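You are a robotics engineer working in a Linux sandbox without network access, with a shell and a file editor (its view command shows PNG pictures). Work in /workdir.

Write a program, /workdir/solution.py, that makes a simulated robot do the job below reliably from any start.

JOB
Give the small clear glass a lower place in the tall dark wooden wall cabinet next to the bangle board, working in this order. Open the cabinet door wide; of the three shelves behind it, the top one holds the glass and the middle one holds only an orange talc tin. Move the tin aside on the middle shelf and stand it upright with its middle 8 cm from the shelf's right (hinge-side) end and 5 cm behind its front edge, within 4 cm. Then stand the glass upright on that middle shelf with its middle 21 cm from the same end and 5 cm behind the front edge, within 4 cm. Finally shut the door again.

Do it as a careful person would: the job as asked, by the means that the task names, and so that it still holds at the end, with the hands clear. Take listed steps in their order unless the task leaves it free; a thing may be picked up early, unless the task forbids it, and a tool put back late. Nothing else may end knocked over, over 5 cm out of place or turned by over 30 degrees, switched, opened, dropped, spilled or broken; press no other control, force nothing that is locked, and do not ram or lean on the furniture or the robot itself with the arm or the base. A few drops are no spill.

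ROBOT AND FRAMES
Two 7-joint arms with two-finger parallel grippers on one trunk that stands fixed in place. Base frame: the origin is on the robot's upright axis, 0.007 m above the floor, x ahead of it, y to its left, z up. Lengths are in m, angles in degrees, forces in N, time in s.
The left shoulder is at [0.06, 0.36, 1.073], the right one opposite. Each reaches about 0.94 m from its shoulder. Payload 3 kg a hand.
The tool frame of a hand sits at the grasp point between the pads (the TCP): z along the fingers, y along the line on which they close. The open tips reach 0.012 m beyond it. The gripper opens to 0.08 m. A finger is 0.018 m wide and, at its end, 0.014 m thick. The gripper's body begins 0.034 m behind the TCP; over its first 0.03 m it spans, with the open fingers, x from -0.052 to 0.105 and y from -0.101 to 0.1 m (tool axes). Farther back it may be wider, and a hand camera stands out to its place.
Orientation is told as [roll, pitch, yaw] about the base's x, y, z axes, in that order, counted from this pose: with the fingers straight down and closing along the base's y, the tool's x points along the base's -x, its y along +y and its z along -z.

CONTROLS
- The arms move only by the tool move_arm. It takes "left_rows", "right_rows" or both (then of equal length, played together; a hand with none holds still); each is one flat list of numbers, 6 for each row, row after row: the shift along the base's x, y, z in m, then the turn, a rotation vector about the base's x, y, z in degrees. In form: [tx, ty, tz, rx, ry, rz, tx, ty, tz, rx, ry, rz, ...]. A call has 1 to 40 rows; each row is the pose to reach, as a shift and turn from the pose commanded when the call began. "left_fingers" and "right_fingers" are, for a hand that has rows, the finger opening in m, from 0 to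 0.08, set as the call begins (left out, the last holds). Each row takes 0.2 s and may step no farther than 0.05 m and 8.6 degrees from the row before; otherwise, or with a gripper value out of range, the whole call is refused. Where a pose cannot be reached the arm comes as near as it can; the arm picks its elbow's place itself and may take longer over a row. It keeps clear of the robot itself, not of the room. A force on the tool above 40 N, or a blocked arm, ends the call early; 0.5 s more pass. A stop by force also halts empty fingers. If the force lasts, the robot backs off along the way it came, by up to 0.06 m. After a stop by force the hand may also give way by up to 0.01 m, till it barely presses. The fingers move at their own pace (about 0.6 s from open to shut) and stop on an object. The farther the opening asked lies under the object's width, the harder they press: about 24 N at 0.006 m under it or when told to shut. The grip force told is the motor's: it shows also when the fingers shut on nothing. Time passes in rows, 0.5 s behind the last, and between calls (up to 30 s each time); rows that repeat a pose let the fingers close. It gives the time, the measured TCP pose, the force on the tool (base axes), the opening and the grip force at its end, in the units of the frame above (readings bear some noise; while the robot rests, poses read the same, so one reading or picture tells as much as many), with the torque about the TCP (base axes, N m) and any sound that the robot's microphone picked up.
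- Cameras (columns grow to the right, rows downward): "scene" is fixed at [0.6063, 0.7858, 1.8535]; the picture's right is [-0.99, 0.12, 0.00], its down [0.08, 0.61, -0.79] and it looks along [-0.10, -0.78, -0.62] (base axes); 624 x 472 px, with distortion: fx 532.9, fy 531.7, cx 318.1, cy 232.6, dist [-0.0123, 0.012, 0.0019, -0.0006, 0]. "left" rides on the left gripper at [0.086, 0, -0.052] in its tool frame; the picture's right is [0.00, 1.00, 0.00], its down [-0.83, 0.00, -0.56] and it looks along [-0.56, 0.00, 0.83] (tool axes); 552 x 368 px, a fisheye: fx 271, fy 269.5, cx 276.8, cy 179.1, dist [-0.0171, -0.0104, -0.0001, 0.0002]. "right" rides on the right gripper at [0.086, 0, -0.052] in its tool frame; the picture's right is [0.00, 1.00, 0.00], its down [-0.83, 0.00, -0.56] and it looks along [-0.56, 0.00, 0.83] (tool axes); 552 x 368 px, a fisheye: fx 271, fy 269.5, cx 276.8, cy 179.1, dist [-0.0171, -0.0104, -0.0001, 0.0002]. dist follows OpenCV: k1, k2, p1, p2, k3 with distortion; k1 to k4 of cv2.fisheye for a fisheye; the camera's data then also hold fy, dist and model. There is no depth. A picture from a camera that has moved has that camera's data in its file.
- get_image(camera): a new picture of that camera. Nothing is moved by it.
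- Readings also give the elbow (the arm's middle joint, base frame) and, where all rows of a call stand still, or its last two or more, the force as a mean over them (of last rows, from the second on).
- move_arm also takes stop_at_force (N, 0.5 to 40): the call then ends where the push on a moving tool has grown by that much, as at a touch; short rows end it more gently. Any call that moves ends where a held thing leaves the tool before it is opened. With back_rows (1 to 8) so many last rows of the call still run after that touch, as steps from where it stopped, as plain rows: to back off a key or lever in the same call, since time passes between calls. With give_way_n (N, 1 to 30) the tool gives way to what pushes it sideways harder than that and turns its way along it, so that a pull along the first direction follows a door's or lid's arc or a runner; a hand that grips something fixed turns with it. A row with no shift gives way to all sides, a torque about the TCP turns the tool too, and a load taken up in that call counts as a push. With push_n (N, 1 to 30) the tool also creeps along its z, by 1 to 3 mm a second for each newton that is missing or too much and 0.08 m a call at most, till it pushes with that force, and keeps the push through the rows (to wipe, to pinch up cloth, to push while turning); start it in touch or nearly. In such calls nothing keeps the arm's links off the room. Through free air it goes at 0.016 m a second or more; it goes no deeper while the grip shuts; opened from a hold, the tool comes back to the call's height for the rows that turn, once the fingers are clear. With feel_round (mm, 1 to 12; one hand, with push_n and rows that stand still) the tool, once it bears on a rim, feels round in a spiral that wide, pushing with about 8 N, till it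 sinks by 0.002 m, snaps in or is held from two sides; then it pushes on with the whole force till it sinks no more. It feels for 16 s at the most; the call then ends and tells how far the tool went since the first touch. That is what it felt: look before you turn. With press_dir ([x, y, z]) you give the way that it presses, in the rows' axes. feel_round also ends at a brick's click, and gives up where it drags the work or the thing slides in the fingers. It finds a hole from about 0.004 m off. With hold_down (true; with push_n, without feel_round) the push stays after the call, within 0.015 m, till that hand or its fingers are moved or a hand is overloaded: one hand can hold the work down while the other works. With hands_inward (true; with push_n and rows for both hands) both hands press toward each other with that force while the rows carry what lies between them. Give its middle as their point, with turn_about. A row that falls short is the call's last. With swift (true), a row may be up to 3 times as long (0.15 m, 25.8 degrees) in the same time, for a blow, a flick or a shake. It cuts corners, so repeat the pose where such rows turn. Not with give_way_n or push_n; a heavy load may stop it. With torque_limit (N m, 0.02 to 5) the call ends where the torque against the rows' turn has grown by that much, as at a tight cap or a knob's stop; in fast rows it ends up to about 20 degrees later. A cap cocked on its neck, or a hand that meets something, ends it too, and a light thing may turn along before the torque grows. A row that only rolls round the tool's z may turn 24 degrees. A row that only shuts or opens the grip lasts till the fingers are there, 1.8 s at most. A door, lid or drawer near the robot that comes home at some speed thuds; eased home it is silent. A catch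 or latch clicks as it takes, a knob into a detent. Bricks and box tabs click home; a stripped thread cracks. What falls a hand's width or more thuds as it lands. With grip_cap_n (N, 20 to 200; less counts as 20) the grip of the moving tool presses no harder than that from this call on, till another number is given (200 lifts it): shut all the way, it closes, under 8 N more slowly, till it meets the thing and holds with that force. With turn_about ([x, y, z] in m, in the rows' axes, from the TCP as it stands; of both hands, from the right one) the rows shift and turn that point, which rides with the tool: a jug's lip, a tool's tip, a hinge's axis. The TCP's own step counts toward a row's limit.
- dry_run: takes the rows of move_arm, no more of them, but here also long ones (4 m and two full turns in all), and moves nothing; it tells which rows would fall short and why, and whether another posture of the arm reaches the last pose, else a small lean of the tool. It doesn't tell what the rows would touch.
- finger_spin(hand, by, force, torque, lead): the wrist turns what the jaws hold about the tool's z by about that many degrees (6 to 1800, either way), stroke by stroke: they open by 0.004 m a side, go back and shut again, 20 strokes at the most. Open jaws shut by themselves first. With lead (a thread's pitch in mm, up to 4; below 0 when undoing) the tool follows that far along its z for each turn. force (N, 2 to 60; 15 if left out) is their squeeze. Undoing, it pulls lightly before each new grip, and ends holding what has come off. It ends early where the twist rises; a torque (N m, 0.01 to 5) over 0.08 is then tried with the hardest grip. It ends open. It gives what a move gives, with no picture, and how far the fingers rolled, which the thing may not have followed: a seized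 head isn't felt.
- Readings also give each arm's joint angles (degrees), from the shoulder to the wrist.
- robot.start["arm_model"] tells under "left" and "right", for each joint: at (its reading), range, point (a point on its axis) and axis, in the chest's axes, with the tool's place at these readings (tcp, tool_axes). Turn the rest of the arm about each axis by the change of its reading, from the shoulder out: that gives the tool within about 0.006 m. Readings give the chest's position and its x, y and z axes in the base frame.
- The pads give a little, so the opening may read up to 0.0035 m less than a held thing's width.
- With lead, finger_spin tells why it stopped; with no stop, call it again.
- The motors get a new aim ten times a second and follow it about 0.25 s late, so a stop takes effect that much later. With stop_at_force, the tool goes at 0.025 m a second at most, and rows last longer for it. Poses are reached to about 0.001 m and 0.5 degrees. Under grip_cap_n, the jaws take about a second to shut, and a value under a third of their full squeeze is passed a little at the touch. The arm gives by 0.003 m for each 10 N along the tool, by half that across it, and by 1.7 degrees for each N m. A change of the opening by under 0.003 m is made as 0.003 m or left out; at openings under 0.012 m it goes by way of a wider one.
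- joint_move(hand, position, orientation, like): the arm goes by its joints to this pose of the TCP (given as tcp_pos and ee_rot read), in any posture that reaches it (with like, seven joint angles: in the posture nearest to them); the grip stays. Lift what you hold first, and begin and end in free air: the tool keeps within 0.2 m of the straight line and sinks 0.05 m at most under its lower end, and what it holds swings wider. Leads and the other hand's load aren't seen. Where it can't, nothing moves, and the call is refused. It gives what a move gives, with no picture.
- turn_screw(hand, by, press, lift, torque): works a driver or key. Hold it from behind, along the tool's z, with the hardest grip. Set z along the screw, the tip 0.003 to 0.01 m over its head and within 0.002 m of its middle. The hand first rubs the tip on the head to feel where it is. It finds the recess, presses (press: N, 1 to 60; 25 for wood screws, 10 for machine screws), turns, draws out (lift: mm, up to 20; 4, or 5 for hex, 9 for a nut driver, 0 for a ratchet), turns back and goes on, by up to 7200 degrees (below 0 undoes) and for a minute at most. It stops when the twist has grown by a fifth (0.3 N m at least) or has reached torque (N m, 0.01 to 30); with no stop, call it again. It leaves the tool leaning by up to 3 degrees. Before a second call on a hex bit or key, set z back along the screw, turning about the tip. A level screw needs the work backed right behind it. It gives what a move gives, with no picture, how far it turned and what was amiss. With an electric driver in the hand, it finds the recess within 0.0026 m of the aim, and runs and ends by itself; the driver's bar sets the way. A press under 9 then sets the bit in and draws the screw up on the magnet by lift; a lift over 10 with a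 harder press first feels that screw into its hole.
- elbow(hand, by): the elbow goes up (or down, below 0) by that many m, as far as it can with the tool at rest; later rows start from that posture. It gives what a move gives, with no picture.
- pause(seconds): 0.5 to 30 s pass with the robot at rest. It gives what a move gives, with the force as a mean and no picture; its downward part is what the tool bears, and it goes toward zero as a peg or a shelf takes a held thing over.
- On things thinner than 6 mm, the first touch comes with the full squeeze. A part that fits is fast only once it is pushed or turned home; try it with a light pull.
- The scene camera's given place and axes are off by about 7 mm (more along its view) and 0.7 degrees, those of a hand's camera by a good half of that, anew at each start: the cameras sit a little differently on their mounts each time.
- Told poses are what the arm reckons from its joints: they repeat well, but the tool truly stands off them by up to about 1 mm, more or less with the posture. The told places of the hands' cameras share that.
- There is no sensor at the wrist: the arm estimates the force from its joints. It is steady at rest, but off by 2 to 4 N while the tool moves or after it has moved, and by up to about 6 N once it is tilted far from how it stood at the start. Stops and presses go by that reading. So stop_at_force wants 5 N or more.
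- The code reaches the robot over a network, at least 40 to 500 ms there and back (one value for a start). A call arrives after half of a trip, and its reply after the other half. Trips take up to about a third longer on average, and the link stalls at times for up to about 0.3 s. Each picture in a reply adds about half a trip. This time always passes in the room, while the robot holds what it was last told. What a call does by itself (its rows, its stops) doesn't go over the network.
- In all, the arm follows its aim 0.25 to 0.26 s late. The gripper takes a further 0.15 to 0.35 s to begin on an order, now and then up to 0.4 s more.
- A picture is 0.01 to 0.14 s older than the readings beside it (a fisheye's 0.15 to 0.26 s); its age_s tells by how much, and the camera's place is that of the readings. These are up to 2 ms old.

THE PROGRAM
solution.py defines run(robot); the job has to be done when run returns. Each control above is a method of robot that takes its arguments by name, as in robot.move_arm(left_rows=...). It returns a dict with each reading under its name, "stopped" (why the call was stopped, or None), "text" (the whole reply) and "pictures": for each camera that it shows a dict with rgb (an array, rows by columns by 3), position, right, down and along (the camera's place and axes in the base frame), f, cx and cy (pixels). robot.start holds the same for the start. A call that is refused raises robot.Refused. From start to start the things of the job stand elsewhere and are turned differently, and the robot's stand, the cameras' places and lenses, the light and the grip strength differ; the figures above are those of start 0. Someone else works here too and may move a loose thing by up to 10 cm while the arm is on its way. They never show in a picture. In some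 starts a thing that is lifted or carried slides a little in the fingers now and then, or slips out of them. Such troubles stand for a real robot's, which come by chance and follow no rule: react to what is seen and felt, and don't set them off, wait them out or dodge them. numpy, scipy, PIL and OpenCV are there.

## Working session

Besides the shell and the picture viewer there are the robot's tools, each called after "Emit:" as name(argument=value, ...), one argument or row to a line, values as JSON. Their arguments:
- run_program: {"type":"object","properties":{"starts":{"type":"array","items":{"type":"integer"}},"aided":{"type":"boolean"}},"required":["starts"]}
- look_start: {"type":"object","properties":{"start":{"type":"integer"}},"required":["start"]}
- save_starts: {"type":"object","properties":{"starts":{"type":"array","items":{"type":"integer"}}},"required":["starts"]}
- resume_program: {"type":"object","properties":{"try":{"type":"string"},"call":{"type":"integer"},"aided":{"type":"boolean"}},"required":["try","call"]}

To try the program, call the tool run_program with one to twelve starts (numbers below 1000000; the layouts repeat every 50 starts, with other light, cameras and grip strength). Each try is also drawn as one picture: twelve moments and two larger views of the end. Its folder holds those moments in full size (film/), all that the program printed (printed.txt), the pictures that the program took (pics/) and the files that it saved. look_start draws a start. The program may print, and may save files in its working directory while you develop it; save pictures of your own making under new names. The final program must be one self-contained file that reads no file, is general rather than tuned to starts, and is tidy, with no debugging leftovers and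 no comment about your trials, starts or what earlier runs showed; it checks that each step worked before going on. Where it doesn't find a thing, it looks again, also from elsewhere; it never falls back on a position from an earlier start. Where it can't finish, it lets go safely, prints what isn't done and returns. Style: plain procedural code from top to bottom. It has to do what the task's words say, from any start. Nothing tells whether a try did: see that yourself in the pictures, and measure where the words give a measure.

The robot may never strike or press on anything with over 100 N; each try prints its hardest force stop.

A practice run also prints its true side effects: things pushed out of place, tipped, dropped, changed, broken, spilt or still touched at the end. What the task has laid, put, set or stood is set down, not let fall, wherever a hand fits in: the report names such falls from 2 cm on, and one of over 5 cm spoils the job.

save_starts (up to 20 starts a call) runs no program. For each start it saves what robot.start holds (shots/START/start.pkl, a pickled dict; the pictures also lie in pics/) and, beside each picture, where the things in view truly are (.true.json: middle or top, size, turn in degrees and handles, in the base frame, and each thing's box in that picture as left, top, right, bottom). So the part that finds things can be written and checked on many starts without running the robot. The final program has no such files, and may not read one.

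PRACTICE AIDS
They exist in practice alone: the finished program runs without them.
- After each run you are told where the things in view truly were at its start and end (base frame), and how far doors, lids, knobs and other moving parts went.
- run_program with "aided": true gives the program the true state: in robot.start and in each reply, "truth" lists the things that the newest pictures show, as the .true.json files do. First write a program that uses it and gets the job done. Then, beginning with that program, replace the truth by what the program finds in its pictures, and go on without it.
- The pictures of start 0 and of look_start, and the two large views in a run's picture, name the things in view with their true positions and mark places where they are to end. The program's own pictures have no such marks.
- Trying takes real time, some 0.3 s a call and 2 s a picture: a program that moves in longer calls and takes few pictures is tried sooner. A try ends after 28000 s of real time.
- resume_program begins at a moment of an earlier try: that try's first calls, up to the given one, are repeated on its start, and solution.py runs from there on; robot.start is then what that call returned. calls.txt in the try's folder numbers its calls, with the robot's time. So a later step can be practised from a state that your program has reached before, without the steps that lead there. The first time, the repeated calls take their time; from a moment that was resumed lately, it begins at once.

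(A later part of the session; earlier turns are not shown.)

```bash
cd /workdir; cat > summ.py <<'E'
import json,pickle,sys,glob,numpy as np
np.set_printoptions(suppress=True,linewidth=200)
allt={}
for s in sorted(int(p.split('/')[1]) for p in glob.glob('shots/*')):
    t={}
    for cam in ['scene','left','right']:
        t.update({x['name']:x for x in json.load(open(f'shots/{s}/pics/000_{cam}.true.json'))['things']})
    d=pickle.load(open(f'shots/{s}/start.pkl','rb'))
    D=t['dark cabinet door']; p=np.array(D['pivot']); c=np.array(D['centre']); h=np.array(D['handles'][0])
    a=np.degrees(np.arctan2(-(h-p)[0],(h-p)[1]))
    yaw=a-D['now']-4.6
    R=np.array([[np.cos(np.radians(yaw)),-np.sin(np.radians(yaw)),0],[np.sin(np.radians(yaw)),np.cos(np.radians(yaw)),0],[0,0,1]])
    print(s,'piv',p,'now',D['now'],'h',h,'yaw %.2f'%(yaw),'base in cab',(R.T@-p).round(3),'|',d['left_tcp_pos'],d['left_ee_rot'][2],d['right_tcp_pos'],d['right_ee_rot'][2],d['pictures']['left']['f'])
    for n in t:
        if n!='dark cabinet door':
            k=[k for k in t[n] if k in('centre','top','middle')][0]
            allt.setdefault(n,[]).append((s,(R.T@(np.array(t[n][k])-p)).round(3),t[n].get('size')))
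for n,l in allt.items():
    P=np.array([x[1] for x in l]); print(n,len(l),P.min(0),P.max(0),l[0][2])
E
python3 summ.py
```

```text
0 piv [ 0.739 -0.123 -0.007] now 9.4 h [0.665 0.26  1.063] yaw -3.06 base in cab [-0.745  0.083  0.007] | [0.2882, 0.172, 1.5297] -0.1 [0.3119, -0.1249, 1.5292] 0.0 271.0
1 piv [ 0.697 -0.027  0.008] now 20.5 h [0.502 0.311 1.078] yaw 4.88 base in cab [-0.692  0.086 -0.008] | [0.2913, 0.1682, 1.5439] 0.1 [0.5735, -0.3597, 1.3055] 0.1 271.0
2 piv [ 0.734 -0.124 -0.002] now 9.3 h [0.647 0.257 1.068] yaw -1.04 base in cab [-0.736  0.111  0.002] | [0.2836, 0.1805, 1.5342] -0.1 [0.3105, -0.1279, 1.534] 0.0 271.0
3 piv [ 0.743 -0.224  0.01 ] now 16.9 h [0.563 0.122 1.08 ] yaw 5.98 base in cab [-0.716  0.3   -0.01 ] | [0.5732, 0.3598, 1.3058] 0.0 [0.3001, -0.1526, 1.5451] 0.0 271.0
4 piv [ 0.72  -0.132 -0.005] now 17.4 h [0.612 0.243 1.065] yaw -5.93 base in cab [-0.73   0.057  0.005] | [0.3055, 0.1398, 1.5305] 0.0 [0.5732, -0.36, 1.3064] 0.0 271.0
5 piv [ 0.757 -0.161 -0.009] now 13.9 h [0.646 0.213 1.061] yaw -1.97 base in cab [-0.762  0.135  0.009] | [0.2992, 0.1523, 1.527] -0.1 [0.3181, -0.1079, 1.527] -0.1 271.0
6 piv [ 0.723 -0.086  0.005] now 0.0 h [0.668 0.3   1.075] yaw 3.51 base in cab [-0.716  0.13  -0.005] | [0.2931, 0.1643, 1.5408] 0.0 [0.5733, -0.3594, 1.3061] 0.0 271.0
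7 piv [ 0.691 -0.109 -0.001] now 9.6 h [0.601 0.271 1.069] yaw -0.88 base in cab [-0.693  0.098  0.001] | [0.2985, 0.1547, 1.535] 0.0 [0.3154, -0.1153, 1.5341] 0.0 271.0
8 piv [0.612 0.331 0.008] now 0.0 h [0.343 0.614 1.078] yaw 38.95 base in cab [-0.684  0.127 -0.008] | [0.2647, 0.3136, 1.5451] 0.0 [0.5731, -0.36, 1.3062] 0.0 271.0
9 piv [ 0.756 -0.116 -0.005] now 18.6 h [0.588 0.236 1.065] yaw 2.31 base in cab [-0.751  0.146  0.005] | [0.2938, 0.1628, 1.5316] 0.0 [0.5731, -0.36, 1.3066] 0.0 271.0
10 piv [ 0.72  -0.039  0.006] now 17.0 h [0.557 0.315 1.076] yaw 3.12 base in cab [-0.717  0.078 -0.006] | [0.2795, 0.1868, 1.5417] 0.0 [0.573, -0.3599, 1.306] 0.0 271.0
11 piv [ 0.72  -0.045  0.006] now 0.0 h [0.653 0.339 1.076] yaw 5.30 base in cab [-0.713  0.111 -0.006] | [0.2737, 0.1946, 1.5415] 0.0 [0.5732, -0.3598, 1.3064] 0.0 271.0
12 piv [ 0.737 -0.164  0.006] now 0.0 h [0.742 0.226 1.076] yaw -5.33 base in cab [-0.749  0.095 -0.006] | [0.5732, 0.3601, 1.3067] 0.0 [0.5735, -0.3605, 1.3055] -0.1 271.0
13 piv [ 0.676 -0.241 -0.005] now 20.6 h [0.555 0.13  1.065] yaw -7.14 base in cab [-0.701  0.155  0.005] | [0.5731, 0.3599, 1.3062] 0.0 [0.2981, -0.1541, 1.5313] 0.1 271.0
14 piv [ 0.739 -0.149  0.008] now 0.0 h [0.7   0.239 1.078] yaw 1.14 base in cab [-0.736  0.164 -0.008] | [0.5734, 0.3602, 1.3058] 0.1 [0.5727, -0.3606, 1.3061] 0.0 271.0
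15 piv [ 0.639 -0.162  0.006] now 12.6 h [0.531 0.213 1.076] yaw -1.13 base in cab [-0.642  0.149 -0.006] | [0.3004, 0.15, 1.5411] 0.0 [0.5734, -0.36, 1.3067] 0.0 271.0
16 piv [ 0.602 -0.145  0.002] now 0.0 h [0.545 0.241 1.072] yaw 3.80 base in cab [-0.591  0.185 -0.002] | [0.2966, 0.1574, 1.538] 0.0 [0.5731, -0.3599, 1.3065] 0.0 271.0
17 piv [ 0.671 -0.113 -0.002] now 0.0 h [0.601 0.271 1.068] yaw 5.73 base in cab [-0.656  0.179  0.002] | [0.2934, 0.1635, 1.5336] 0.0 [0.3176, -0.1108, 1.5322] -0.1 271.0
18 piv [ 0.72  -0.144 -0.002] now 0.0 h [0.685 0.245 1.068] yaw 0.54 base in cab [-0.719  0.151  0.002] | [0.3007, 0.1508, 1.5333] 0.1 [0.3127, -0.1219, 1.5333] 0.0 271.0
19 piv [ 0.662 -0.212 -0.01 ] now 0.0 h [0.656 0.178 1.06 ] yaw -3.72 base in cab [-0.674  0.169  0.01 ] | [0.5729, 0.3605, 1.3064] 0.0 [0.2883, -0.1718, 1.526] 0.0 271.0
talc tin 11 [0.062 0.214 1.012] [0.1   0.223 1.013] [0.043, 0.043, 0.125]
blending glass 11 [0.054 0.133 1.35 ] [0.073 0.14  1.35 ] [0.056, 0.055, 0.06]
dark cabinet middle shelf 4 [0.127 0.22  0.95 ] [0.128 0.22  0.95 ] [0.42, 0.19]
bangle 9 [ 0.167 -0.57   1.275] [ 0.204 -0.15   1.445] [0.068, 0.072, 0.014]
earring card 14 [-0.018 -0.431  1.094] [0.212 0.947 1.513] [0.08, 0.006, 0.11]
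glass cleaner trigger 6 [ 0.144 -0.461  1.03 ] [ 0.146 -0.46   1.03 ] None
turntable switch 10 [-0.105 -0.222  0.876] [-0.103 -0.221  0.876] None
necklace card 5 [-0.045  0.558  0.942] [-0.01   0.938  1.559] [0.14, 0.006, 0.2]
hair clip card 5 [-0.012  0.738  1.242] [-0.011  0.739  1.243] [0.14, 0.006, 0.2]
face wash tube 1 [0.063 0.394 1.395] [0.063 0.394 1.395] [0.052, 0.036, 0.15]
body spray can 3 [0.064 0.246 1.404] [0.073 0.247 1.405] [0.048, 0.048, 0.17]
turntable plate 6 [ 0.003 -0.221  0.889] [ 0.004 -0.221  0.89 ] None
soap box 1 [0.068 0.377 1.705] [0.068 0.377 1.705] [0.085, 0.03, 0.055]
```

Emit:
save_starts(
  starts=[20,21,22,23,24,25,26,27,28,29,30,31,32,33,34,35,36,37,38,39],
)

```text
shots/20: start.pkl, pics/000_scene.true.json, pics/000_right.true.json, pics/000_left.true.json
shots/21: start.pkl, pics/000_scene.true.json, pics/000_right.true.json, pics/000_left.true.json
shots/22: start.pkl, pics/000_scene.true.json, pics/000_right.true.json, pics/000_left.true.json
shots/23: start.pkl, pics/000_scene.true.json, pics/000_right.true.json, pics/000_left.true.json
shots/24: start.pkl, pics/000_scene.true.json, pics/000_right.true.json, pics/000_left.true.json
shots/25: start.pkl, pics/000_scene.true.json, pics/000_right.true.json, pics/000_left.true.json
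shots/26: start.pkl, pics/000_scene.true.json, pics/000_right.true.json, pics/000_left.true.json
shots/27: start.pkl, pics/000_scene.true.json, pics/000_right.true.json, pics/000_left.true.json
shots/28: start.pkl, pics/000_scene.true.json, pics/000_right.true.json, pics/000_left.true.json
shots/29: start.pkl, pics/000_scene.true.json, pics/000_right.true.json, pics/000_left.true.json
shots/30: start.pkl, pics/000_scene.true.json, pics/000_right.true.json, pics/000_left.true.json
shots/31: start.pkl, pics/000_scene.true.json, pics/000_right.true.json, pics/000_left.true.json
shots/32: start.pkl, pics/000_scene.true.json, pics/000_right.true.json, pics/000_left.true.json
shots/33: start.pkl, pics/000_scene.true.json, pics/000_right.true.json, pics/000_left.true.json
shots/34: start.pkl, pics/000_scene.true.json, pics/000_right.true.json, pics/000_left.true.json
shots/35: start.pkl, pics/000_scene.true.json, pics/000_right.true.json, pics/000_left.true.json
shots/36: start.pkl, pics/000_scene.true.json, pics/000_right.true.json, pics/000_left.true.json
shots/37: start.pkl, pics/000_scene.true.json, pics/000_right.true.json, pics/000_left.true.json
shots/38: start.pkl, pics/000_scene.true.json, pics/000_right.true.json, pics/000_left.true.json
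shots/39: start.pkl, pics/000_scene.true.json, pics/000_right.true.json, pics/000_left.true.json
```

```bash
cd /workdir; python3 summ.py | tail -n +21
```

```text
20 piv [ 0.71  -0.125  0.007] now 0.0 h [0.685 0.264 1.077] yaw -0.92 base in cab [-0.712  0.114 -0.007] | [0.2949, 0.1602, 1.5429] 0.0 [0.5737, -0.3603, 1.3067] 0.1 271.0
21 piv [ 0.674 -0.285 -0.005] now 20.3 h [0.52  0.073 1.065] yaw -1.62 base in cab [-0.682  0.266  0.005] | [0.573, 0.3604, 1.3061] 0.0 [0.2664, -0.2048, 1.5306] 0.0 271.0
22 piv [ 0.72  -0.162  0.006] now 21.6 h [0.522 0.175 1.076] yaw 4.24 base in cab [-0.706  0.215 -0.006] | [0.5731, 0.3608, 1.3059] 0.1 [0.5734, -0.3602, 1.3063] 0.0 271.0
23 piv [ 0.731 -0.19   0.007] now 0.0 h [0.716 0.199 1.077] yaw -2.39 base in cab [-0.738  0.159 -0.007] | [0.5731, 0.3601, 1.3066] 0.0 [0.2927, -0.1643, 1.5425] 0.0 271.0
24 piv [ 0.64  -0.196  0.   ] now 10.4 h [0.56  0.186 1.07 ] yaw -3.17 base in cab [-0.65  0.16  0.  ] | [0.5728, 0.3598, 1.3066] 0.0 [0.3069, -0.1346, 1.5363] 0.1 271.0
25 piv [ 0.771 -0.162  0.008] now 0.0 h [0.752 0.228 1.078] yaw -1.81 base in cab [-0.776  0.138 -0.008] | [0.573, 0.3602, 1.3063] 0.0 [0.3004, -0.1523, 1.5437] -0.2 271.0
26 piv [ 0.693 -0.055  0.001] now 21.8 h [0.506 0.287 1.071] yaw 2.27 base in cab [-0.69   0.082 -0.001] | [0.2775, 0.1898, 1.5371] 0.0 [0.5732, -0.3601, 1.3057] 0.0 271.0
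27 piv [ 0.717 -0.157  0.005] now 16.5 h [0.607 0.217 1.075] yaw -4.71 base in cab [-0.727  0.098 -0.005] | [0.3013, 0.1488, 1.5415] 0.0 [0.307, -0.1373, 1.5413] -0.2 271.0
28 piv [ 0.682 -0.1    0.009] now 19.6 h [0.488 0.239 1.079] yaw 5.58 base in cab [-0.669  0.166 -0.009] | [0.2954, 0.16, 1.5447] 0.0 [0.5732, -0.3603, 1.3065] 0.0 271.0
29 piv [ 0.719 -0.271 -0.005] now 15.5 h [0.57  0.089 1.065] yaw 2.38 base in cab [-0.707  0.301  0.005] | [0.5731, 0.36, 1.3067] 0.0 [0.2659, -0.2055, 1.5305] 0.0 271.0
30 piv [ 0.745 -0.114 -0.001] now 15.4 h [0.573 0.236 1.069] yaw 6.17 base in cab [-0.728  0.193  0.001] | [0.3005, 0.1503, 1.5351] 0.2 [0.5732, -0.3599, 1.3065] 0.0 271.0
31 piv [ 0.697 -0.187 -0.007] now 20.1 h [0.525 0.163 1.063] yaw 1.47 base in cab [-0.692  0.205  0.007] | [0.3028, 0.1456, 1.5286] -0.1 [0.2915, -0.1665, 1.529] 0.0 271.0
32 piv [ 0.729 -0.183  0.008] now 17.9 h [0.572 0.174 1.078] yaw 1.24 base in cab [-0.725  0.199 -0.008] | [0.5723, 0.3603, 1.3068] 0.0 [0.3071, -0.1362, 1.5426] 0.0 271.0
33 piv [ 0.718 -0.279 -0.007] now 19.8 h [0.552 0.074 1.063] yaw 0.79 base in cab [-0.714  0.289  0.007] | [0.5732, 0.3601, 1.3061] 0.0 [0.2977, -0.1574, 1.5286] -0.1 271.0
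34 piv [ 0.6   -0.104 -0.004] now 11.3 h [0.503 0.273 1.066] yaw -1.47 base in cab [-0.602  0.089  0.004] | [0.2956, 0.1592, 1.5312] -0.1 [0.3145, -0.1162, 1.5312] 0.1 271.0
35 piv [ 0.769  0.14  -0.008] now 20.4 h [0.607 0.495 1.062] yaw -0.47 base in cab [-0.768 -0.146  0.008] | [0.2981, 0.2825, 1.5275] 0.0 [0.5733, -0.3598, 1.3061] 0.0 271.0
36 piv [ 0.741 -0.124  0.003] now 14.3 h [0.646 0.254 1.073] yaw -4.79 base in cab [-0.749  0.062 -0.003] | [0.3068, 0.1374, 1.5384] 0.0 [0.5731, -0.3594, 1.3058] 0.0 271.0
37 piv [ 0.695 -0.203 -0.003] now 6.5 h [0.663 0.186 1.067] yaw -6.40 base in cab [-0.713  0.124  0.003] | [0.315, 0.114, 1.5335] 0.1 [0.3033, -0.1446, 1.5332] 0.0 271.0
38 piv [ 0.68  -0.17   0.008] now 19.1 h [0.557 0.2   1.078] yaw -5.31 base in cab [-0.693  0.106 -0.008] | [0.452, 0.3599, 1.3064] 0.0 [0.5734, -0.36, 1.3058] -0.1 271.0
39 piv [ 0.78  -0.162  0.008] now 0.0 h [0.74  0.226 1.078] yaw 1.29 base in cab [-0.776  0.179 -0.008] | [0.3071, 0.1355, 1.5423] 0.0 [0.573, -0.3605, 1.3064] 0.0 271.0
talc tin 25 [0.062 0.214 1.012] [0.1   0.226 1.013] [0.043, 0.043, 0.125]
blending glass 25 [0.054 0.133 1.35 ] [0.073 0.14  1.35 ] [0.056, 0.055, 0.06]
dark cabinet middle shelf 13 [0.127 0.219 0.95 ] [0.128 0.22  0.95 ] [0.42, 0.19]
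bangle 18 [ 0.167 -0.57   1.275] [ 0.204 -0.15   1.445] [0.068, 0.072, 0.014]
earring card 29 [-0.019 -0.431  1.093] [0.212 0.947 1.513] [0.08, 0.006, 0.11]
glass cleaner trigger 11 [ 0.144 -0.461  1.03 ] [ 0.146 -0.46   1.031] None
turntable switch 18 [-0.105 -0.222  0.876] [-0.103 -0.221  0.876] None
necklace card 14 [-0.045  0.558  0.942] [-0.01   0.941  1.559] [0.14, 0.006, 0.2]
hair clip card 14 [-0.013  0.738  1.242] [-0.01   0.739  1.243] [0.14, 0.006, 0.2]
face wash tube 3 [0.046 0.392 1.395] [0.063 0.394 1.395] [0.052, 0.036, 0.15]
body spray can 9 [0.056 0.245 1.404] [0.073 0.32  1.405] [0.048, 0.048, 0.17]
turntable plate 12 [ 0.003 -0.222  0.889] [ 0.004 -0.22   0.89 ] None
soap box 2 [0.068 0.376 1.705] [0.068 0.377 1.717] [0.085, 0.03, 0.055]
display turntable 1 [-0.017 -0.221  0.867] [-0.017 -0.221  0.867] [0.17, 0.21, 0.034]
```

```bash
cd /workdir; cat > kin.py <<'E'
import numpy as np, pickle
from scipy.spatial.transform import Rotation as Rot
np.set_printoptions(suppress=True,linewidth=200,precision=3)
def load(s): return pickle.load(open(f'/workdir/shots/{s}/start.pkl','rb'))
def rodr(a,t):
    K=np.array([[0,-a[2],a[1]],[a[2],0,-a[0]],[-a[1],a[0],0]]); return np.eye(3)+np.sin(t)*K+(1-np.cos(t))*K@K
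def fk(m,q):
    R=np.eye(3); t=np.array([0,0,1.073]); P=[];A=[]
    for i in range(7):
        p=np.array(m['point'][i]); a=np.array(m['axis'][i]); a=a/np.linalg.norm(a)
        P.append(R@p+t); A.append(R@a)
        Ri=rodr(a,np.radians(q[i]-m['at'][i]))
        t=t+R@(p-Ri@p); R=R@Ri
    return R@np.array(m['tcp'])+t, R@np.array(m['tool_axes']).T, np.array(P), np.array(A)
def ik(m,p,R,q,n=60):
    q=np.array(q,float); lo,hi=np.array(m['range']).T
    for _ in range(n):
        pc,Rc,P,A=fk(m,q)
        e=np.r_[p-pc,0.3*Rot.from_matrix(R@Rc.T).as_rotvec()]
        if np.linalg.norm(e)<3e-4: return q,True
        J=np.vstack([np.cross(A,pc-P).T,0.3*A.T])
        dq=J.T@np.linalg.solve(J@J.T+1e-4*np.eye(6),e)
        dq*=min(1,0.4/np.abs(dq).max())
        q=np.clip(q+np.degrees(dq),lo,hi)
    return q,False
def tool(yaw,pitch,up=True):
    y,p=np.radians([yaw,pitch]); z=np.array([np.cos(y)*np.cos(p),np.sin(y)*np.cos(p),-np.sin(p)])
    Y=np.array([-np.sin(y),np.cos(y),0])*(-1 if up else 1)
    return np.c_[np.cross(Y,z),Y,z]
if __name__=='__main__':
    d=load(0); e=load(12)
    for h in ['left','right']:
        m=d['arm_model'][h]; q=e[h+'_joint angles']; print(q); print(fk(m,q)[:2],e[h+'_tcp_pos'])
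        print(fk(m,[0,0,0,0,0,180,0]))
E
python3 kin.py
python3 -c "
from PIL import Image
ims=[Image.open(f'shots/{s}/pics/000_scene.png') for s in [12,13,14,15,16,17,21,22,24,29,34,35]]
w,h=ims[0].size
M=Image.new('RGB',(w*3,h*4))
for i,m in enumerate(ims): M.paste(m,((i%3)*w,(i//3)*h))
M.save('pics/m_scene.png')
"
```

```text
[1.6, -5.8, -1.5, 90.5, -0.2, 95.3, 0.1]
(array([0.573, 0.36 , 1.306]), array([[-1.   , -0.   , -0.   ],
       [-0.   ,  1.   ,  0.001],
       [ 0.   ,  0.001, -1.   ]])) [0.5732, 0.3601, 1.3067]
(array([0.148, 0.36 , 1.566]), array([[-1., -0.,  0.],
       [-0.,  1.,  0.],
       [-0.,  0., -1.]]), array([[0.06 , 0.36 , 1.073],
       [0.06 , 0.36 , 1.073],
       [0.06 , 0.36 , 1.389],
       [0.143, 0.36 , 1.389],
       [0.06 , 0.36 , 1.773],
       [0.06 , 0.36 , 1.773],
       [0.148, 0.36 , 1.666]]), array([[ 0.,  0., -1.],
       [ 0.,  1.,  0.],
       [-0.,  0., -1.],
       [ 0.,  1., -0.],
       [ 0.,  0., -1.],
       [ 0.,  1.,  0.],
       [-0., -0.,  1.]]))
[3.2, -5.7, -3.0, 90.5, -0.3, 95.2, 0.2]
(array([ 0.574, -0.36 ,  1.305]), array([[-1.,  0., -0.],
       [ 0.,  1.,  0.],
       [ 0.,  0., -1.]])) [0.5735, -0.3605, 1.3055]
(array([ 0.148, -0.36 ,  1.566]), array([[-1., -0., -0.],
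       [-0.,  1., -0.],
       [ 0., -0., -1.]]), array([[ 0.06 , -0.36 ,  1.073],
       [ 0.06 , -0.36 ,  1.073],
       [ 0.06 , -0.36 ,  1.389],
       [ 0.142, -0.36 ,  1.389],
       [ 0.06 , -0.36 ,  1.773],
       [ 0.06 , -0.36 ,  1.773],
       [ 0.148, -0.36 ,  1.666]]), array([[ 0.,  0.,  1.],
       [ 0.,  1.,  0.],
       [ 0.,  0.,  1.],
       [-0.,  1.,  0.],
       [ 0., -0.,  1.],
       [-0.,  1., -0.],
       [-0., -0., -1.]]))
```

View /workdir/pics/m_scene.png

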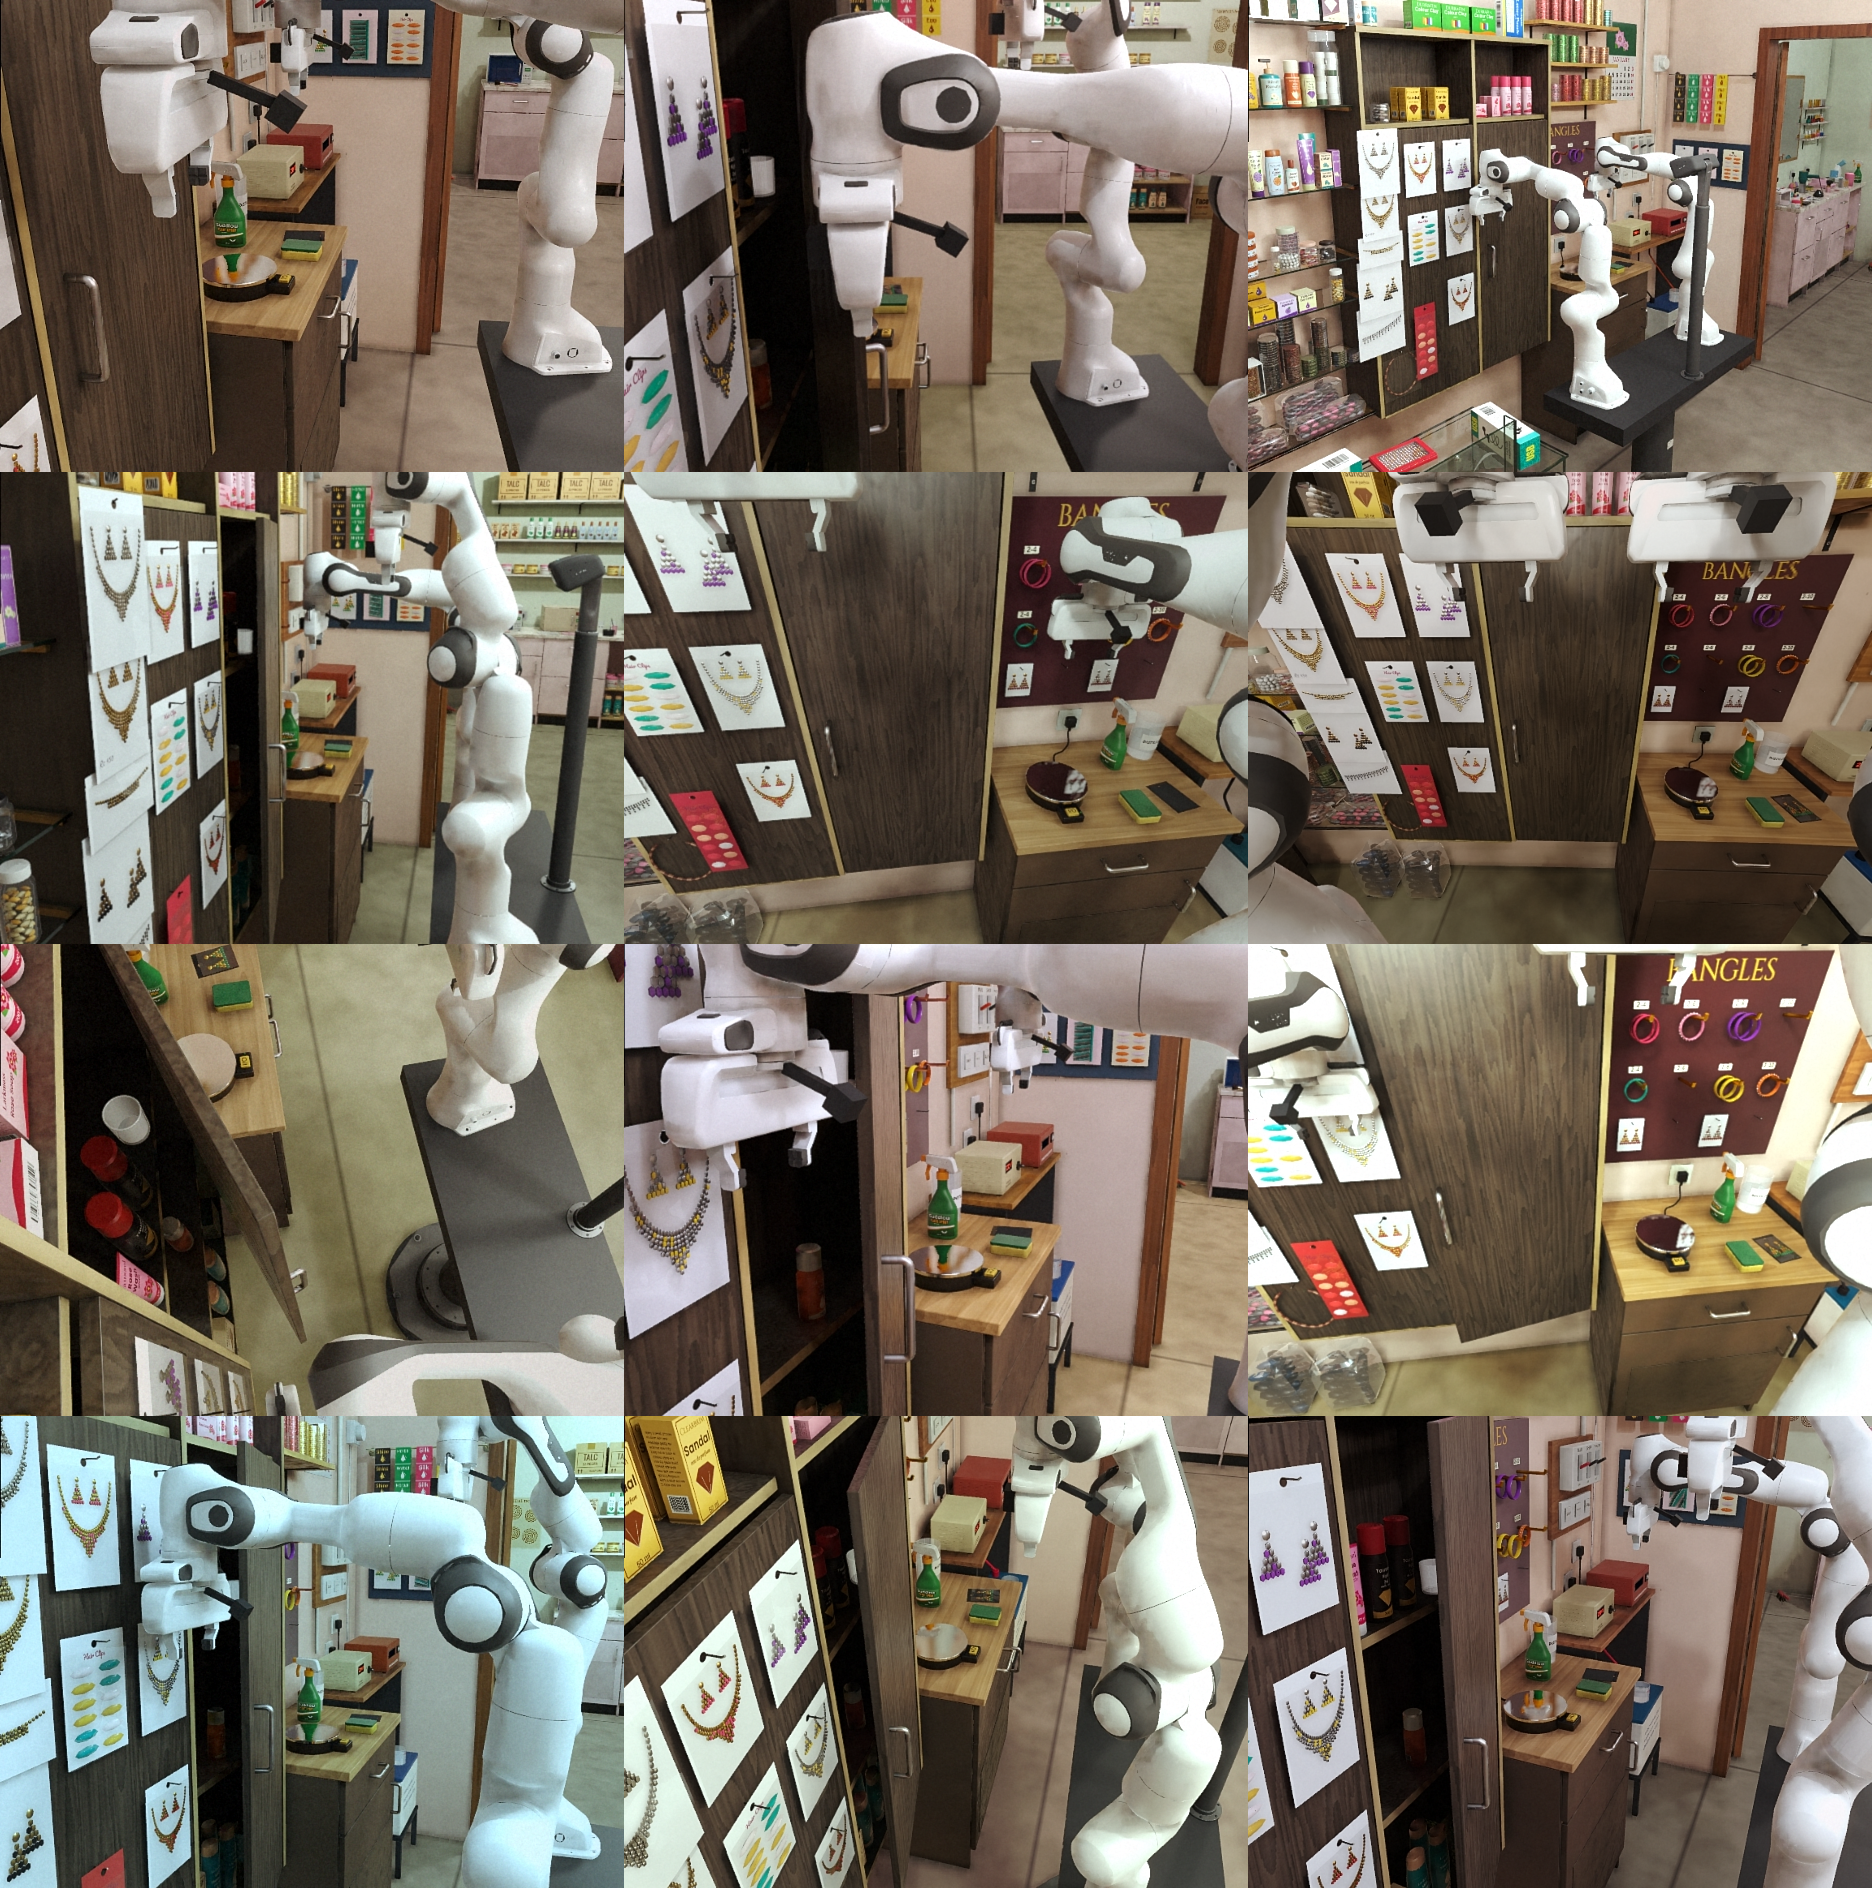

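```bash
cd /workdir; cat >> kin.py <<'E'
import json
def Rz(a): return rodr(np.array([0,0,1.]),np.radians(a))
def cab(s):
    D=[x for c in ['left','right','scene'] for x in json.load(open(f'/workdir/shots/{s}/pics/000_{c}.true.json'))['things'] if x['name']=='dark cabinet door'][0]
    p=np.array(D['pivot']); h=np.array(D['handles'][0])
    return p,np.degrees(np.arctan2(-(h-p)[0],(h-p)[1]))-D['now']-4.6,D['now']
def margin(m,q):
    lo,hi=np.array(m['range']).T; return np.minimum(q-lo,hi-q).min()
E
cat > ex1.py <<'E'
from kin import *
rng=np.random.default_rng(0)
for s in [6,16]:
    d=load(s); m=d['arm_model']['left']; p,yaw,_=cab(s); lo,hi=np.array(m['range']).T
    W=lambda v: p+Rz(yaw)@np.array(v)
    H=lambda th: W(Rz(th)@[-0.031,0.389,1.07])
    for name,pos,ty,tp in [('h0',H(0),-5,25),('h45',H(45),0,25),('h90',H(90),20,25),('tin',W([.08,.22,1.02]),-25,20),('glass',W([.06,.137,1.355]),-20,20)]:
        sols=[]
        for k in range(120):
            q,ok=ik(m,pos,tool(yaw+ty,tp),rng.uniform(lo,hi))
            if ok: sols.append((margin(m,q),q))
        sols.sort(key=lambda x:-x[0]); print(s,name,pos,len(sols)); shown=[]
        for mg,q in sols:
            if all(np.abs(q-r).max()>70 for r in shown) and len(shown)<5 and mg>3:
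                shown.append(q); print('    %.0f'%mg,q.round(0),fk(m,q)[2][3])
E
time python3 ex1.py
```

```text
6 h0 [0.668 0.3   1.075] 57
    29 [  95.  -46.  -87.  131. -135.   34.  -80.] [0.163 0.574 1.297]
    29 [ -85.   45.   93.  131. -135.   34.  -80.] [0.163 0.571 1.3  ]
    22 [-85. -38.  92. 127. 142.  19.  73.] [0.126 0.157 1.321]
6 h45 [0.411 0.148 1.075] 48
    20 [ -28.  -59.   60.  148. -142.  -13.   12.] [-0.126  0.179  1.271]
    17 [-25. -51.  79. 148. 144. -13. 102.] [-0.121  0.187  1.283]
    10 [ -21.  -72.   85.  164.   86.    9. -186.] [-0.19   0.178  1.178]
    9 [ 31. -37.   8. 165. -96.  34. -59.] [-0.053  0.414  1.375]
    8 [-100.   46.  144.  166. -105.   65.  -65.] [0.078 0.548 1.34 ]
6 h90 [ 0.337 -0.141  1.075] 55
    63 [ 17.  33.  74. 111. -84. 110. -47.] [0.22  0.227 1.325]
    56 [-33. -43.  99. 116. -26.  61. -74.] [-0.083  0.169  1.296]
    37 [127.  19. -53. 114. -51.  75. -59.] [0.022 0.199 1.355]
    15 [-129.  -15. -149.  112.  -68.   91.  -51.] [0.121 0.218 1.361]
    8 [ 147.   91.  -98.  116.   31.   63. -114.] [-0.163  0.121  1.077]
6 tin [0.789 0.138 1.025] 37
    17 [ 74.  54. -67. 101. 147.  31.  75.] [0.21  0.119 1.235]
    17 [ 132.  -81.  -96.  101. -147.   32. -108.] [0.33  0.54  1.112]
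    17 [ -46.   72.   78.   99. -147.   27.  -98.] [0.329 0.525 1.157]
    17 [-102.  -63.  106.  102.  147.   36.   84.] [0.199 0.093 1.199]
6 glass [0.775 0.054 1.36 ] 37
    60 [ -31.   31.   70.   82.  -78.   27. -127.] [0.261 0.389 1.329]
    41 [  31.   15.  -10.   88.  -21.    8. -155.] [0.205 0.291 1.358]
    22 [-114.  -21.  131.   88.   23.    9. -187.] [0.185 0.235 1.348]
    16 [ 148.  -65.  -74.   83. -114.   55. -130.] [0.335 0.441 1.229]
    5 [  67.   93. -132.   84.  129.   67. -204.] [0.242 0.092 1.113]
16 h0 [0.545 0.241 1.072] 39
    26 [  33.  -19.  -21.  147. -138.   20.  -42.] [0.051 0.401 1.397]
    20 [ 125.   59. -100.  147.  137.   21.   99.] [-0.024  0.097  1.248]
    19 [ -96.   56.  111.  155. -131.   52.  -81.] [0.111 0.613 1.273]
16 h45 [0.289 0.088 1.072] 45
    8 [-54.  55. 138. 166. -92. 103. -55.] [0.236 0.51  1.304]
    8 [132. -61. -47. 166. -95. 111. -55.] [0.273 0.503 1.275]
    6 [ 57. -42.  16. 168. -69.  56. -62.] [-0.043  0.475  1.361]
    5 [-135.   46. -153.  169.  -63.   48.  -65.] [-0.091  0.456  1.346]
    4 [   9.  -95.   85.  170.   51.   38. -141.] [-0.265  0.331  1.052]
16 h90 [ 0.216 -0.202  1.072] 54
    76 [ 73.  23.  23.  98. -61. 103. -48.] [0.087 0.164 1.333]
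    51 [-31. -48. 106. 103. -19.  76. -73.] [-0.113  0.163  1.268]
    32 [-132.  -34. -124.   97.  -74.  115.  -44.] [0.152 0.155 1.31 ]
    30 [134.  30. -51. 101. -38.  85. -61.] [-0.037  0.168  1.319]
    29 [  36.   70.   93.   98. -110.  147.  -45.] [0.253 0.121 1.184]
16 tin [0.667 0.08  1.022] 33
    12 [ -52.   59.   82.  123. -152.   40.  -78.] [0.295 0.527 1.226]
    12 [ 129.  -57.  -99.  123. -152.   39.  -77.] [0.294 0.522 1.234]
    10 [-75. -87.  92. 124. 152.  42. 109.] [0.057 0.034 1.084]
    8 [100.  55. -79. 119. 156.  28.  74.] [0.092 0.083 1.243]
16 glass [ 0.653 -0.004  1.357] 34
    49 [ -69.    1.   98.  102.  -59.   16. -118.] [0.134 0.324 1.389]
    48 [  95.   -0.  -66.  102.  -58.   15. -119.] [0.132 0.322 1.389]
    35 [ 118.   24.  -94.  107.   18.    6. -174.] [0.076 0.214 1.365]
    22 [ -29.   77.  121.  103. -130.   80. -123.] [0.355 0.444 1.185]
    5 [ 159.  -89.  -51.  105. -141.   89. -130.] [0.377 0.414 1.13 ]
real	0m13.525s
user	0m13.397s
sys	0m0.058s
```

```bash
cd /workdir; cat > head.py <<'E'
import numpy as np, pickle, time
from scipy.spatial.transform import Rotation as Rot
np.set_printoptions(suppress=True,linewidth=200,precision=4)
DOWN=np.diag([-1.,1,-1])
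LOG=[]; S={}
def call(robot,name,**k):
    try: r=getattr(robot,name)(**k)
    except robot.Refused as e:
        print('REFUSED',name,e); return None
    LOG.append((name,k,r))
    if 'left_tcp_pos' in r or 'right_tcp_pos' in r: S.update(r)
    return r
def pose(h): return np.array(S[h+'_tcp_pos']),Rot.from_euler('xyz',S[h+'_ee_rot'],degrees=True).as_matrix()@DOWN
def tool(yaw,pitch,up=True):
    y,p=np.radians([yaw,pitch]); z=np.array([np.cos(y)*np.cos(p),np.sin(y)*np.cos(p),-np.sin(p)])
    Y=np.array([-np.sin(y),np.cos(y),0])*(-1 if up else 1)
    return np.c_[np.cross(Y,z),Y,z]
def Rz(a): return Rot.from_euler('z',a,degrees=True).as_matrix()
def rows(h,p,R,step=.04,ang=7):
    p0,R0=pose(h); d=np.array(p)-p0; v=Rot.from_matrix(R@R0.T).as_rotvec(degrees=True)
    n=int(max(np.linalg.norm(d)/step,np.linalg.norm(v)/ang))+1
    return [float(x) for i in range(1,n+1) for x in np.r_[d,v]*i/n]
def show(h,r): print(h,r['time'],r[h+'_tcp_pos'],r[h+'_ee_rot'],r[h+'_joint angles'],r[h+'_force'],r[h+'_grip_width'],r['stopped'],list(r.get('pictures',{})))
def go(robot,h,p,R,step=.04,**k):
    r=call(robot,'move_arm',**{h+'_rows':rows(h,p,R,step)},**k)
    if r: show(h,r)
    return r
def jgo(robot,h,p,R,like=None):
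    k={'like':[float(x) for x in like]} if like is not None else {}
    r=call(robot,'joint_move',hand=h,position=[float(x) for x in p],orientation=[float(x) for x in Rot.from_matrix(R@DOWN).as_euler('xyz',degrees=True)],**k)
    if r: show(h,r)
    return r
def run(robot):
    S.update(robot.start); LOG.append(('start',{},robot.start))
    try: main(robot)
    finally: pickle.dump(LOG,open('log.pkl','wb'))
def truecab(robot):
    D=[x for x in robot.start['truth'] if x['name']=='dark cabinet door'][0]
    p=np.array(D['pivot']); h=np.array(D['handles'][0])
    return p,np.degrees(np.arctan2(-(h-p)[0],(h-p)[1]))-D['now']-4.6,D['now']
E
cat > e1.py <<'E'
def main(robot):
    print(type(robot.start['truth']), str(robot.start['truth'])[:500])
    t=time.process_time(); a=np.random.rand(3,3)
    for i in range(100000): a@a
    print('cpu',time.process_time()-t)
    r=go(robot,'right',[.4,-.36,1.35],DOWN); print(r['text'])
    go(robot,'right',[.35,-.36,1.45],tool(10,50,False))
    r=call(robot,'get_image',camera='right'); print(r['text'],r.keys())
    go(robot,'right',[.35,-.15,1.45],tool(10,50,False))
    go(robot,'right',[.3,-.5,1.45],tool(0,50,False))
    go(robot,'left',[.33,.1,1.5],tool(0,50,False))
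    go(robot,'left',[.33,.3,1.5],tool(0,50,False))
    go(robot,'left',[.33,.5,1.5],tool(0,50,False))
    go(robot,'left',[.45,.4,1.3],tool(0,50,False))
    go(robot,'left',[.55,.3,1.15],tool(0,45,False))
    go(robot,'left',[.55,.2,1.15],tool(0,45,False))
    go(robot,'left',[.55,.42,1.15],tool(0,45,False))
    go(robot,'left',[.6,.42,1.15],tool(-30,45,False))
    go(robot,'left',[.5,.3,1.2],tool(0,45,False))
    r=call(robot,'dry_run',left_rows=rows('left',[.2,.3,1.1],tool(0,45,False))); print(r)
    r=call(robot,'elbow',hand='left',by=-0.05); print(r['text'])
    go(robot,'left',[.5,.3,1.22],tool(0,45,False))
    go(robot,'left',[.5,.1,1.22],tool(0,45,False))
    go(robot,'left',[.5,-.1,1.22],tool(0,45,False))
    go(robot,'left',[.4,.1,1.4],tool(0,45,False))
    r=jgo(robot,'left',[.45,.1,1.4],tool(-20,20,True),[0,0,30,120,-60,15,-120]); print(r and r['text'])
    call(robot,'get_image',camera='left')
    go(robot,'left',[.5,.2,1.5],tool(-20,0,True))
    go(robot,'left',[.5,.2,1.25],tool(-20,10,True))
E
cat head.py e1.py > solution.py
```

```text
(no output)
```

Emit:
run_program(
  starts=[6],
  aided=true,
)

```text
start 6: the program ran to its end; ended at 39 s after 24 calls; force stops 0; side effects: none; picture: runs/003_start6/film.png
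truly, at the start (base frame, m): dark cabinet door middle [0.723, 0.134, 1.117], turned to 0.0 degrees (shut 0.0, open 110.0); bangle middle [0.916, -0.506, 1.28], turned -86.0 degrees; bangle middle [0.898, -0.226, 1.45], turned -86.0 degrees; bangle middle [0.933, -0.224, 1.28], turned -86.0 degrees; bangle middle [0.942, -0.364, 1.45], turned -86.0 degrees; bangle middle [0.951, -0.504, 1.28], turned -86.0 degrees; bangle middle [0.933, -0.224, 1.45], turned -86.0 degrees; earring card middle [0.941, -0.224, 1.132], turned -86.0 degrees; turntable switch middle [0.632, -0.313, 0.881], slid to -0.0 (shut 0.0, open 0.002); turntable plate middle [0.74, -0.306, 0.895], turned to -0.0 degrees (shut 0.0, open 360.0); earring card middle [0.959, -0.503, 1.132], turned -86.0 degrees
truly, at the end (base frame, m): dark cabinet door middle [0.723, 0.134, 1.117], turned to 0.0 degrees (shut 0.0, open 110.0); necklace card middle [0.679, 0.471, 1.247], turned -86.0 degrees; earring card middle [0.679, 0.471, 1.517], turned -86.0 degrees; necklace card middle [0.679, 0.471, 0.947], turned -86.0 degrees
truly, parts that move: dark cabinet door turns from 0 (shut) to 110 (open) degrees: 0 at the start, 0 to 0 on the way, 0 at the end; turntable switch slides from 0 (shut) to 2 (open) mm: -0 at the start, -0 to -0 on the way, -0 at the end; turntable plate turns from 0 (shut) to 360 (open) degrees: -0 at the start, -0 to -0 on the way, -0 at the end
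 from here; it does with the tool turned by [15.0, 21.0, 15.0] degrees about the base axes)', 'truth': [{'name': 'dark cabinet door', 'centre': [0.723, 0.134, 1.117], 'handles': [[0.668, 0.3, 1.075]], 'moves': 'turns', 'axis': [0.0, 0.0, 1.0], 'pivot': [0.723, -0.086, 0.005], 'now': 0.0, 'shut_open': [0.0, 110.0]}, {'name': 'necklace card', 'centre': [0.679, 0.471, 1.247], 'size': [0.14, 0.006, 0.2], 'yaw': -86.0, 'tilt': 0, 'foot_top_z': [1.147, 1.347]}, {'name': 'necklace card', 'centre': [0.679, 0.471, 0.947], 'size': [0.14, 0.006, 0.2], 'yaw': -86.0, 'tilt': 0, 'foot_top_z': [0.847, 1.047]}, {'name': 'hair clip card', 'centre': [0.667, 0.651, 1.247], 'size': [0.14, 0.006, 0.2], 'yaw': -86.0, 'tilt': 0, 'foot_top_z': [1.147, 1.347]}, {'name': 'earring card', 'centre': [0.679, 0.471, 1.517], 'size': [0.14, 0.006, 0.2], 'yaw': -86.0, 'tilt': 0, 'foot_top_z': [1.417, 1.617]}], 'pictures': {}}
time: 24.5
left_tcp_pos: [0.5, 0.3007, 1.1998]
left_ee_rot: [0.5, -44.9, -0.1]
left_force: [0.0, 0.5, -0.4]
left_torque: [0.0, -0.31, -0.09]
left_grip_width: 0.0799
left_grip_force: 0.1
left_joint angles: [56.0, -54.6, -38.8, 149.4, -67.1, 47.6, 54.2]
left_elbow: [-0.0201, 0.572, 1.3082]
right_tcp_pos: [0.2993, -0.4995, 1.45]
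right_ee_rot: [-0.1, -40.1, 0.4]
right_force: [-1.1, 1.9, -0.4]
right_torque: [-0.18, -0.31, -0.2]
right_grip_width: 0.0799
right_grip_force: 0.1
right_joint angles: [1.3, -61.5, -15.5, 119.9, -6.3, 80.7, -12.8]
right_elbow: [-0.1791, -0.387, 1.293]
chest position: [0.0002, 0.0, 1.0731]
chest axes: [[1.0, -0.0001, -0.0001], [0.0001, 1.0, -0.0001], [0.0001, 0.0001, 1.0]]
head pan, tilt: [8.5, 32.8]
left 25.3 [0.4997, 0.3001, 1.2201] [-0.2, -45.0, 0.4] [57.2, -55.4, -37.7, 147.2, -65.0, 50.1, 52.8] [-1.4, -0.1, -1.2] 0.0799 None []
left 27.1 [0.5005, 0.1, 1.2205] [-0.1, -44.9, 0.1] [69.6, -30.3, -28.2, 134.6, -58.8, 49.5, 71.7] [-1.7, -0.7, 0.3] 0.0799 None []
left 28.9 [0.4993, -0.1006, 1.2199] [-0.1, -44.9, 0.1] [73.9, -1.1, -20.3, 108.8, -46.5, 52.1, 76.6] [0.0, -0.9, -0.6] 0.0799 None []
left 31.1 [0.4003, 0.0997, 1.3998] [-0.3, -44.9, -0.1] [76.6, -38.8, -15.1, 117.4, -49.3, 78.9, 63.2] [-0.1, -0.4, -1.2] 0.0799 None []
REFUSED joint_move it found no way there; nothing moved
None
left 36.8 [0.5007, 0.2009, 1.499] [-18.6, 90.0, 141.3] [-1.5, -39.4, 22.1, 125.4, 75.9, 4.2, 117.9] [-2.6, -0.1, -1.4] 0.0799 None []
left 38.8 [0.499, 0.2004, 1.2512] [-1.3, 80.2, 158.7] [-14.0, -44.9, 36.1, 145.0, 134.2, 14.0, 68.1] [-1.4, -1.3, 0.0] 0.0799 None []
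```

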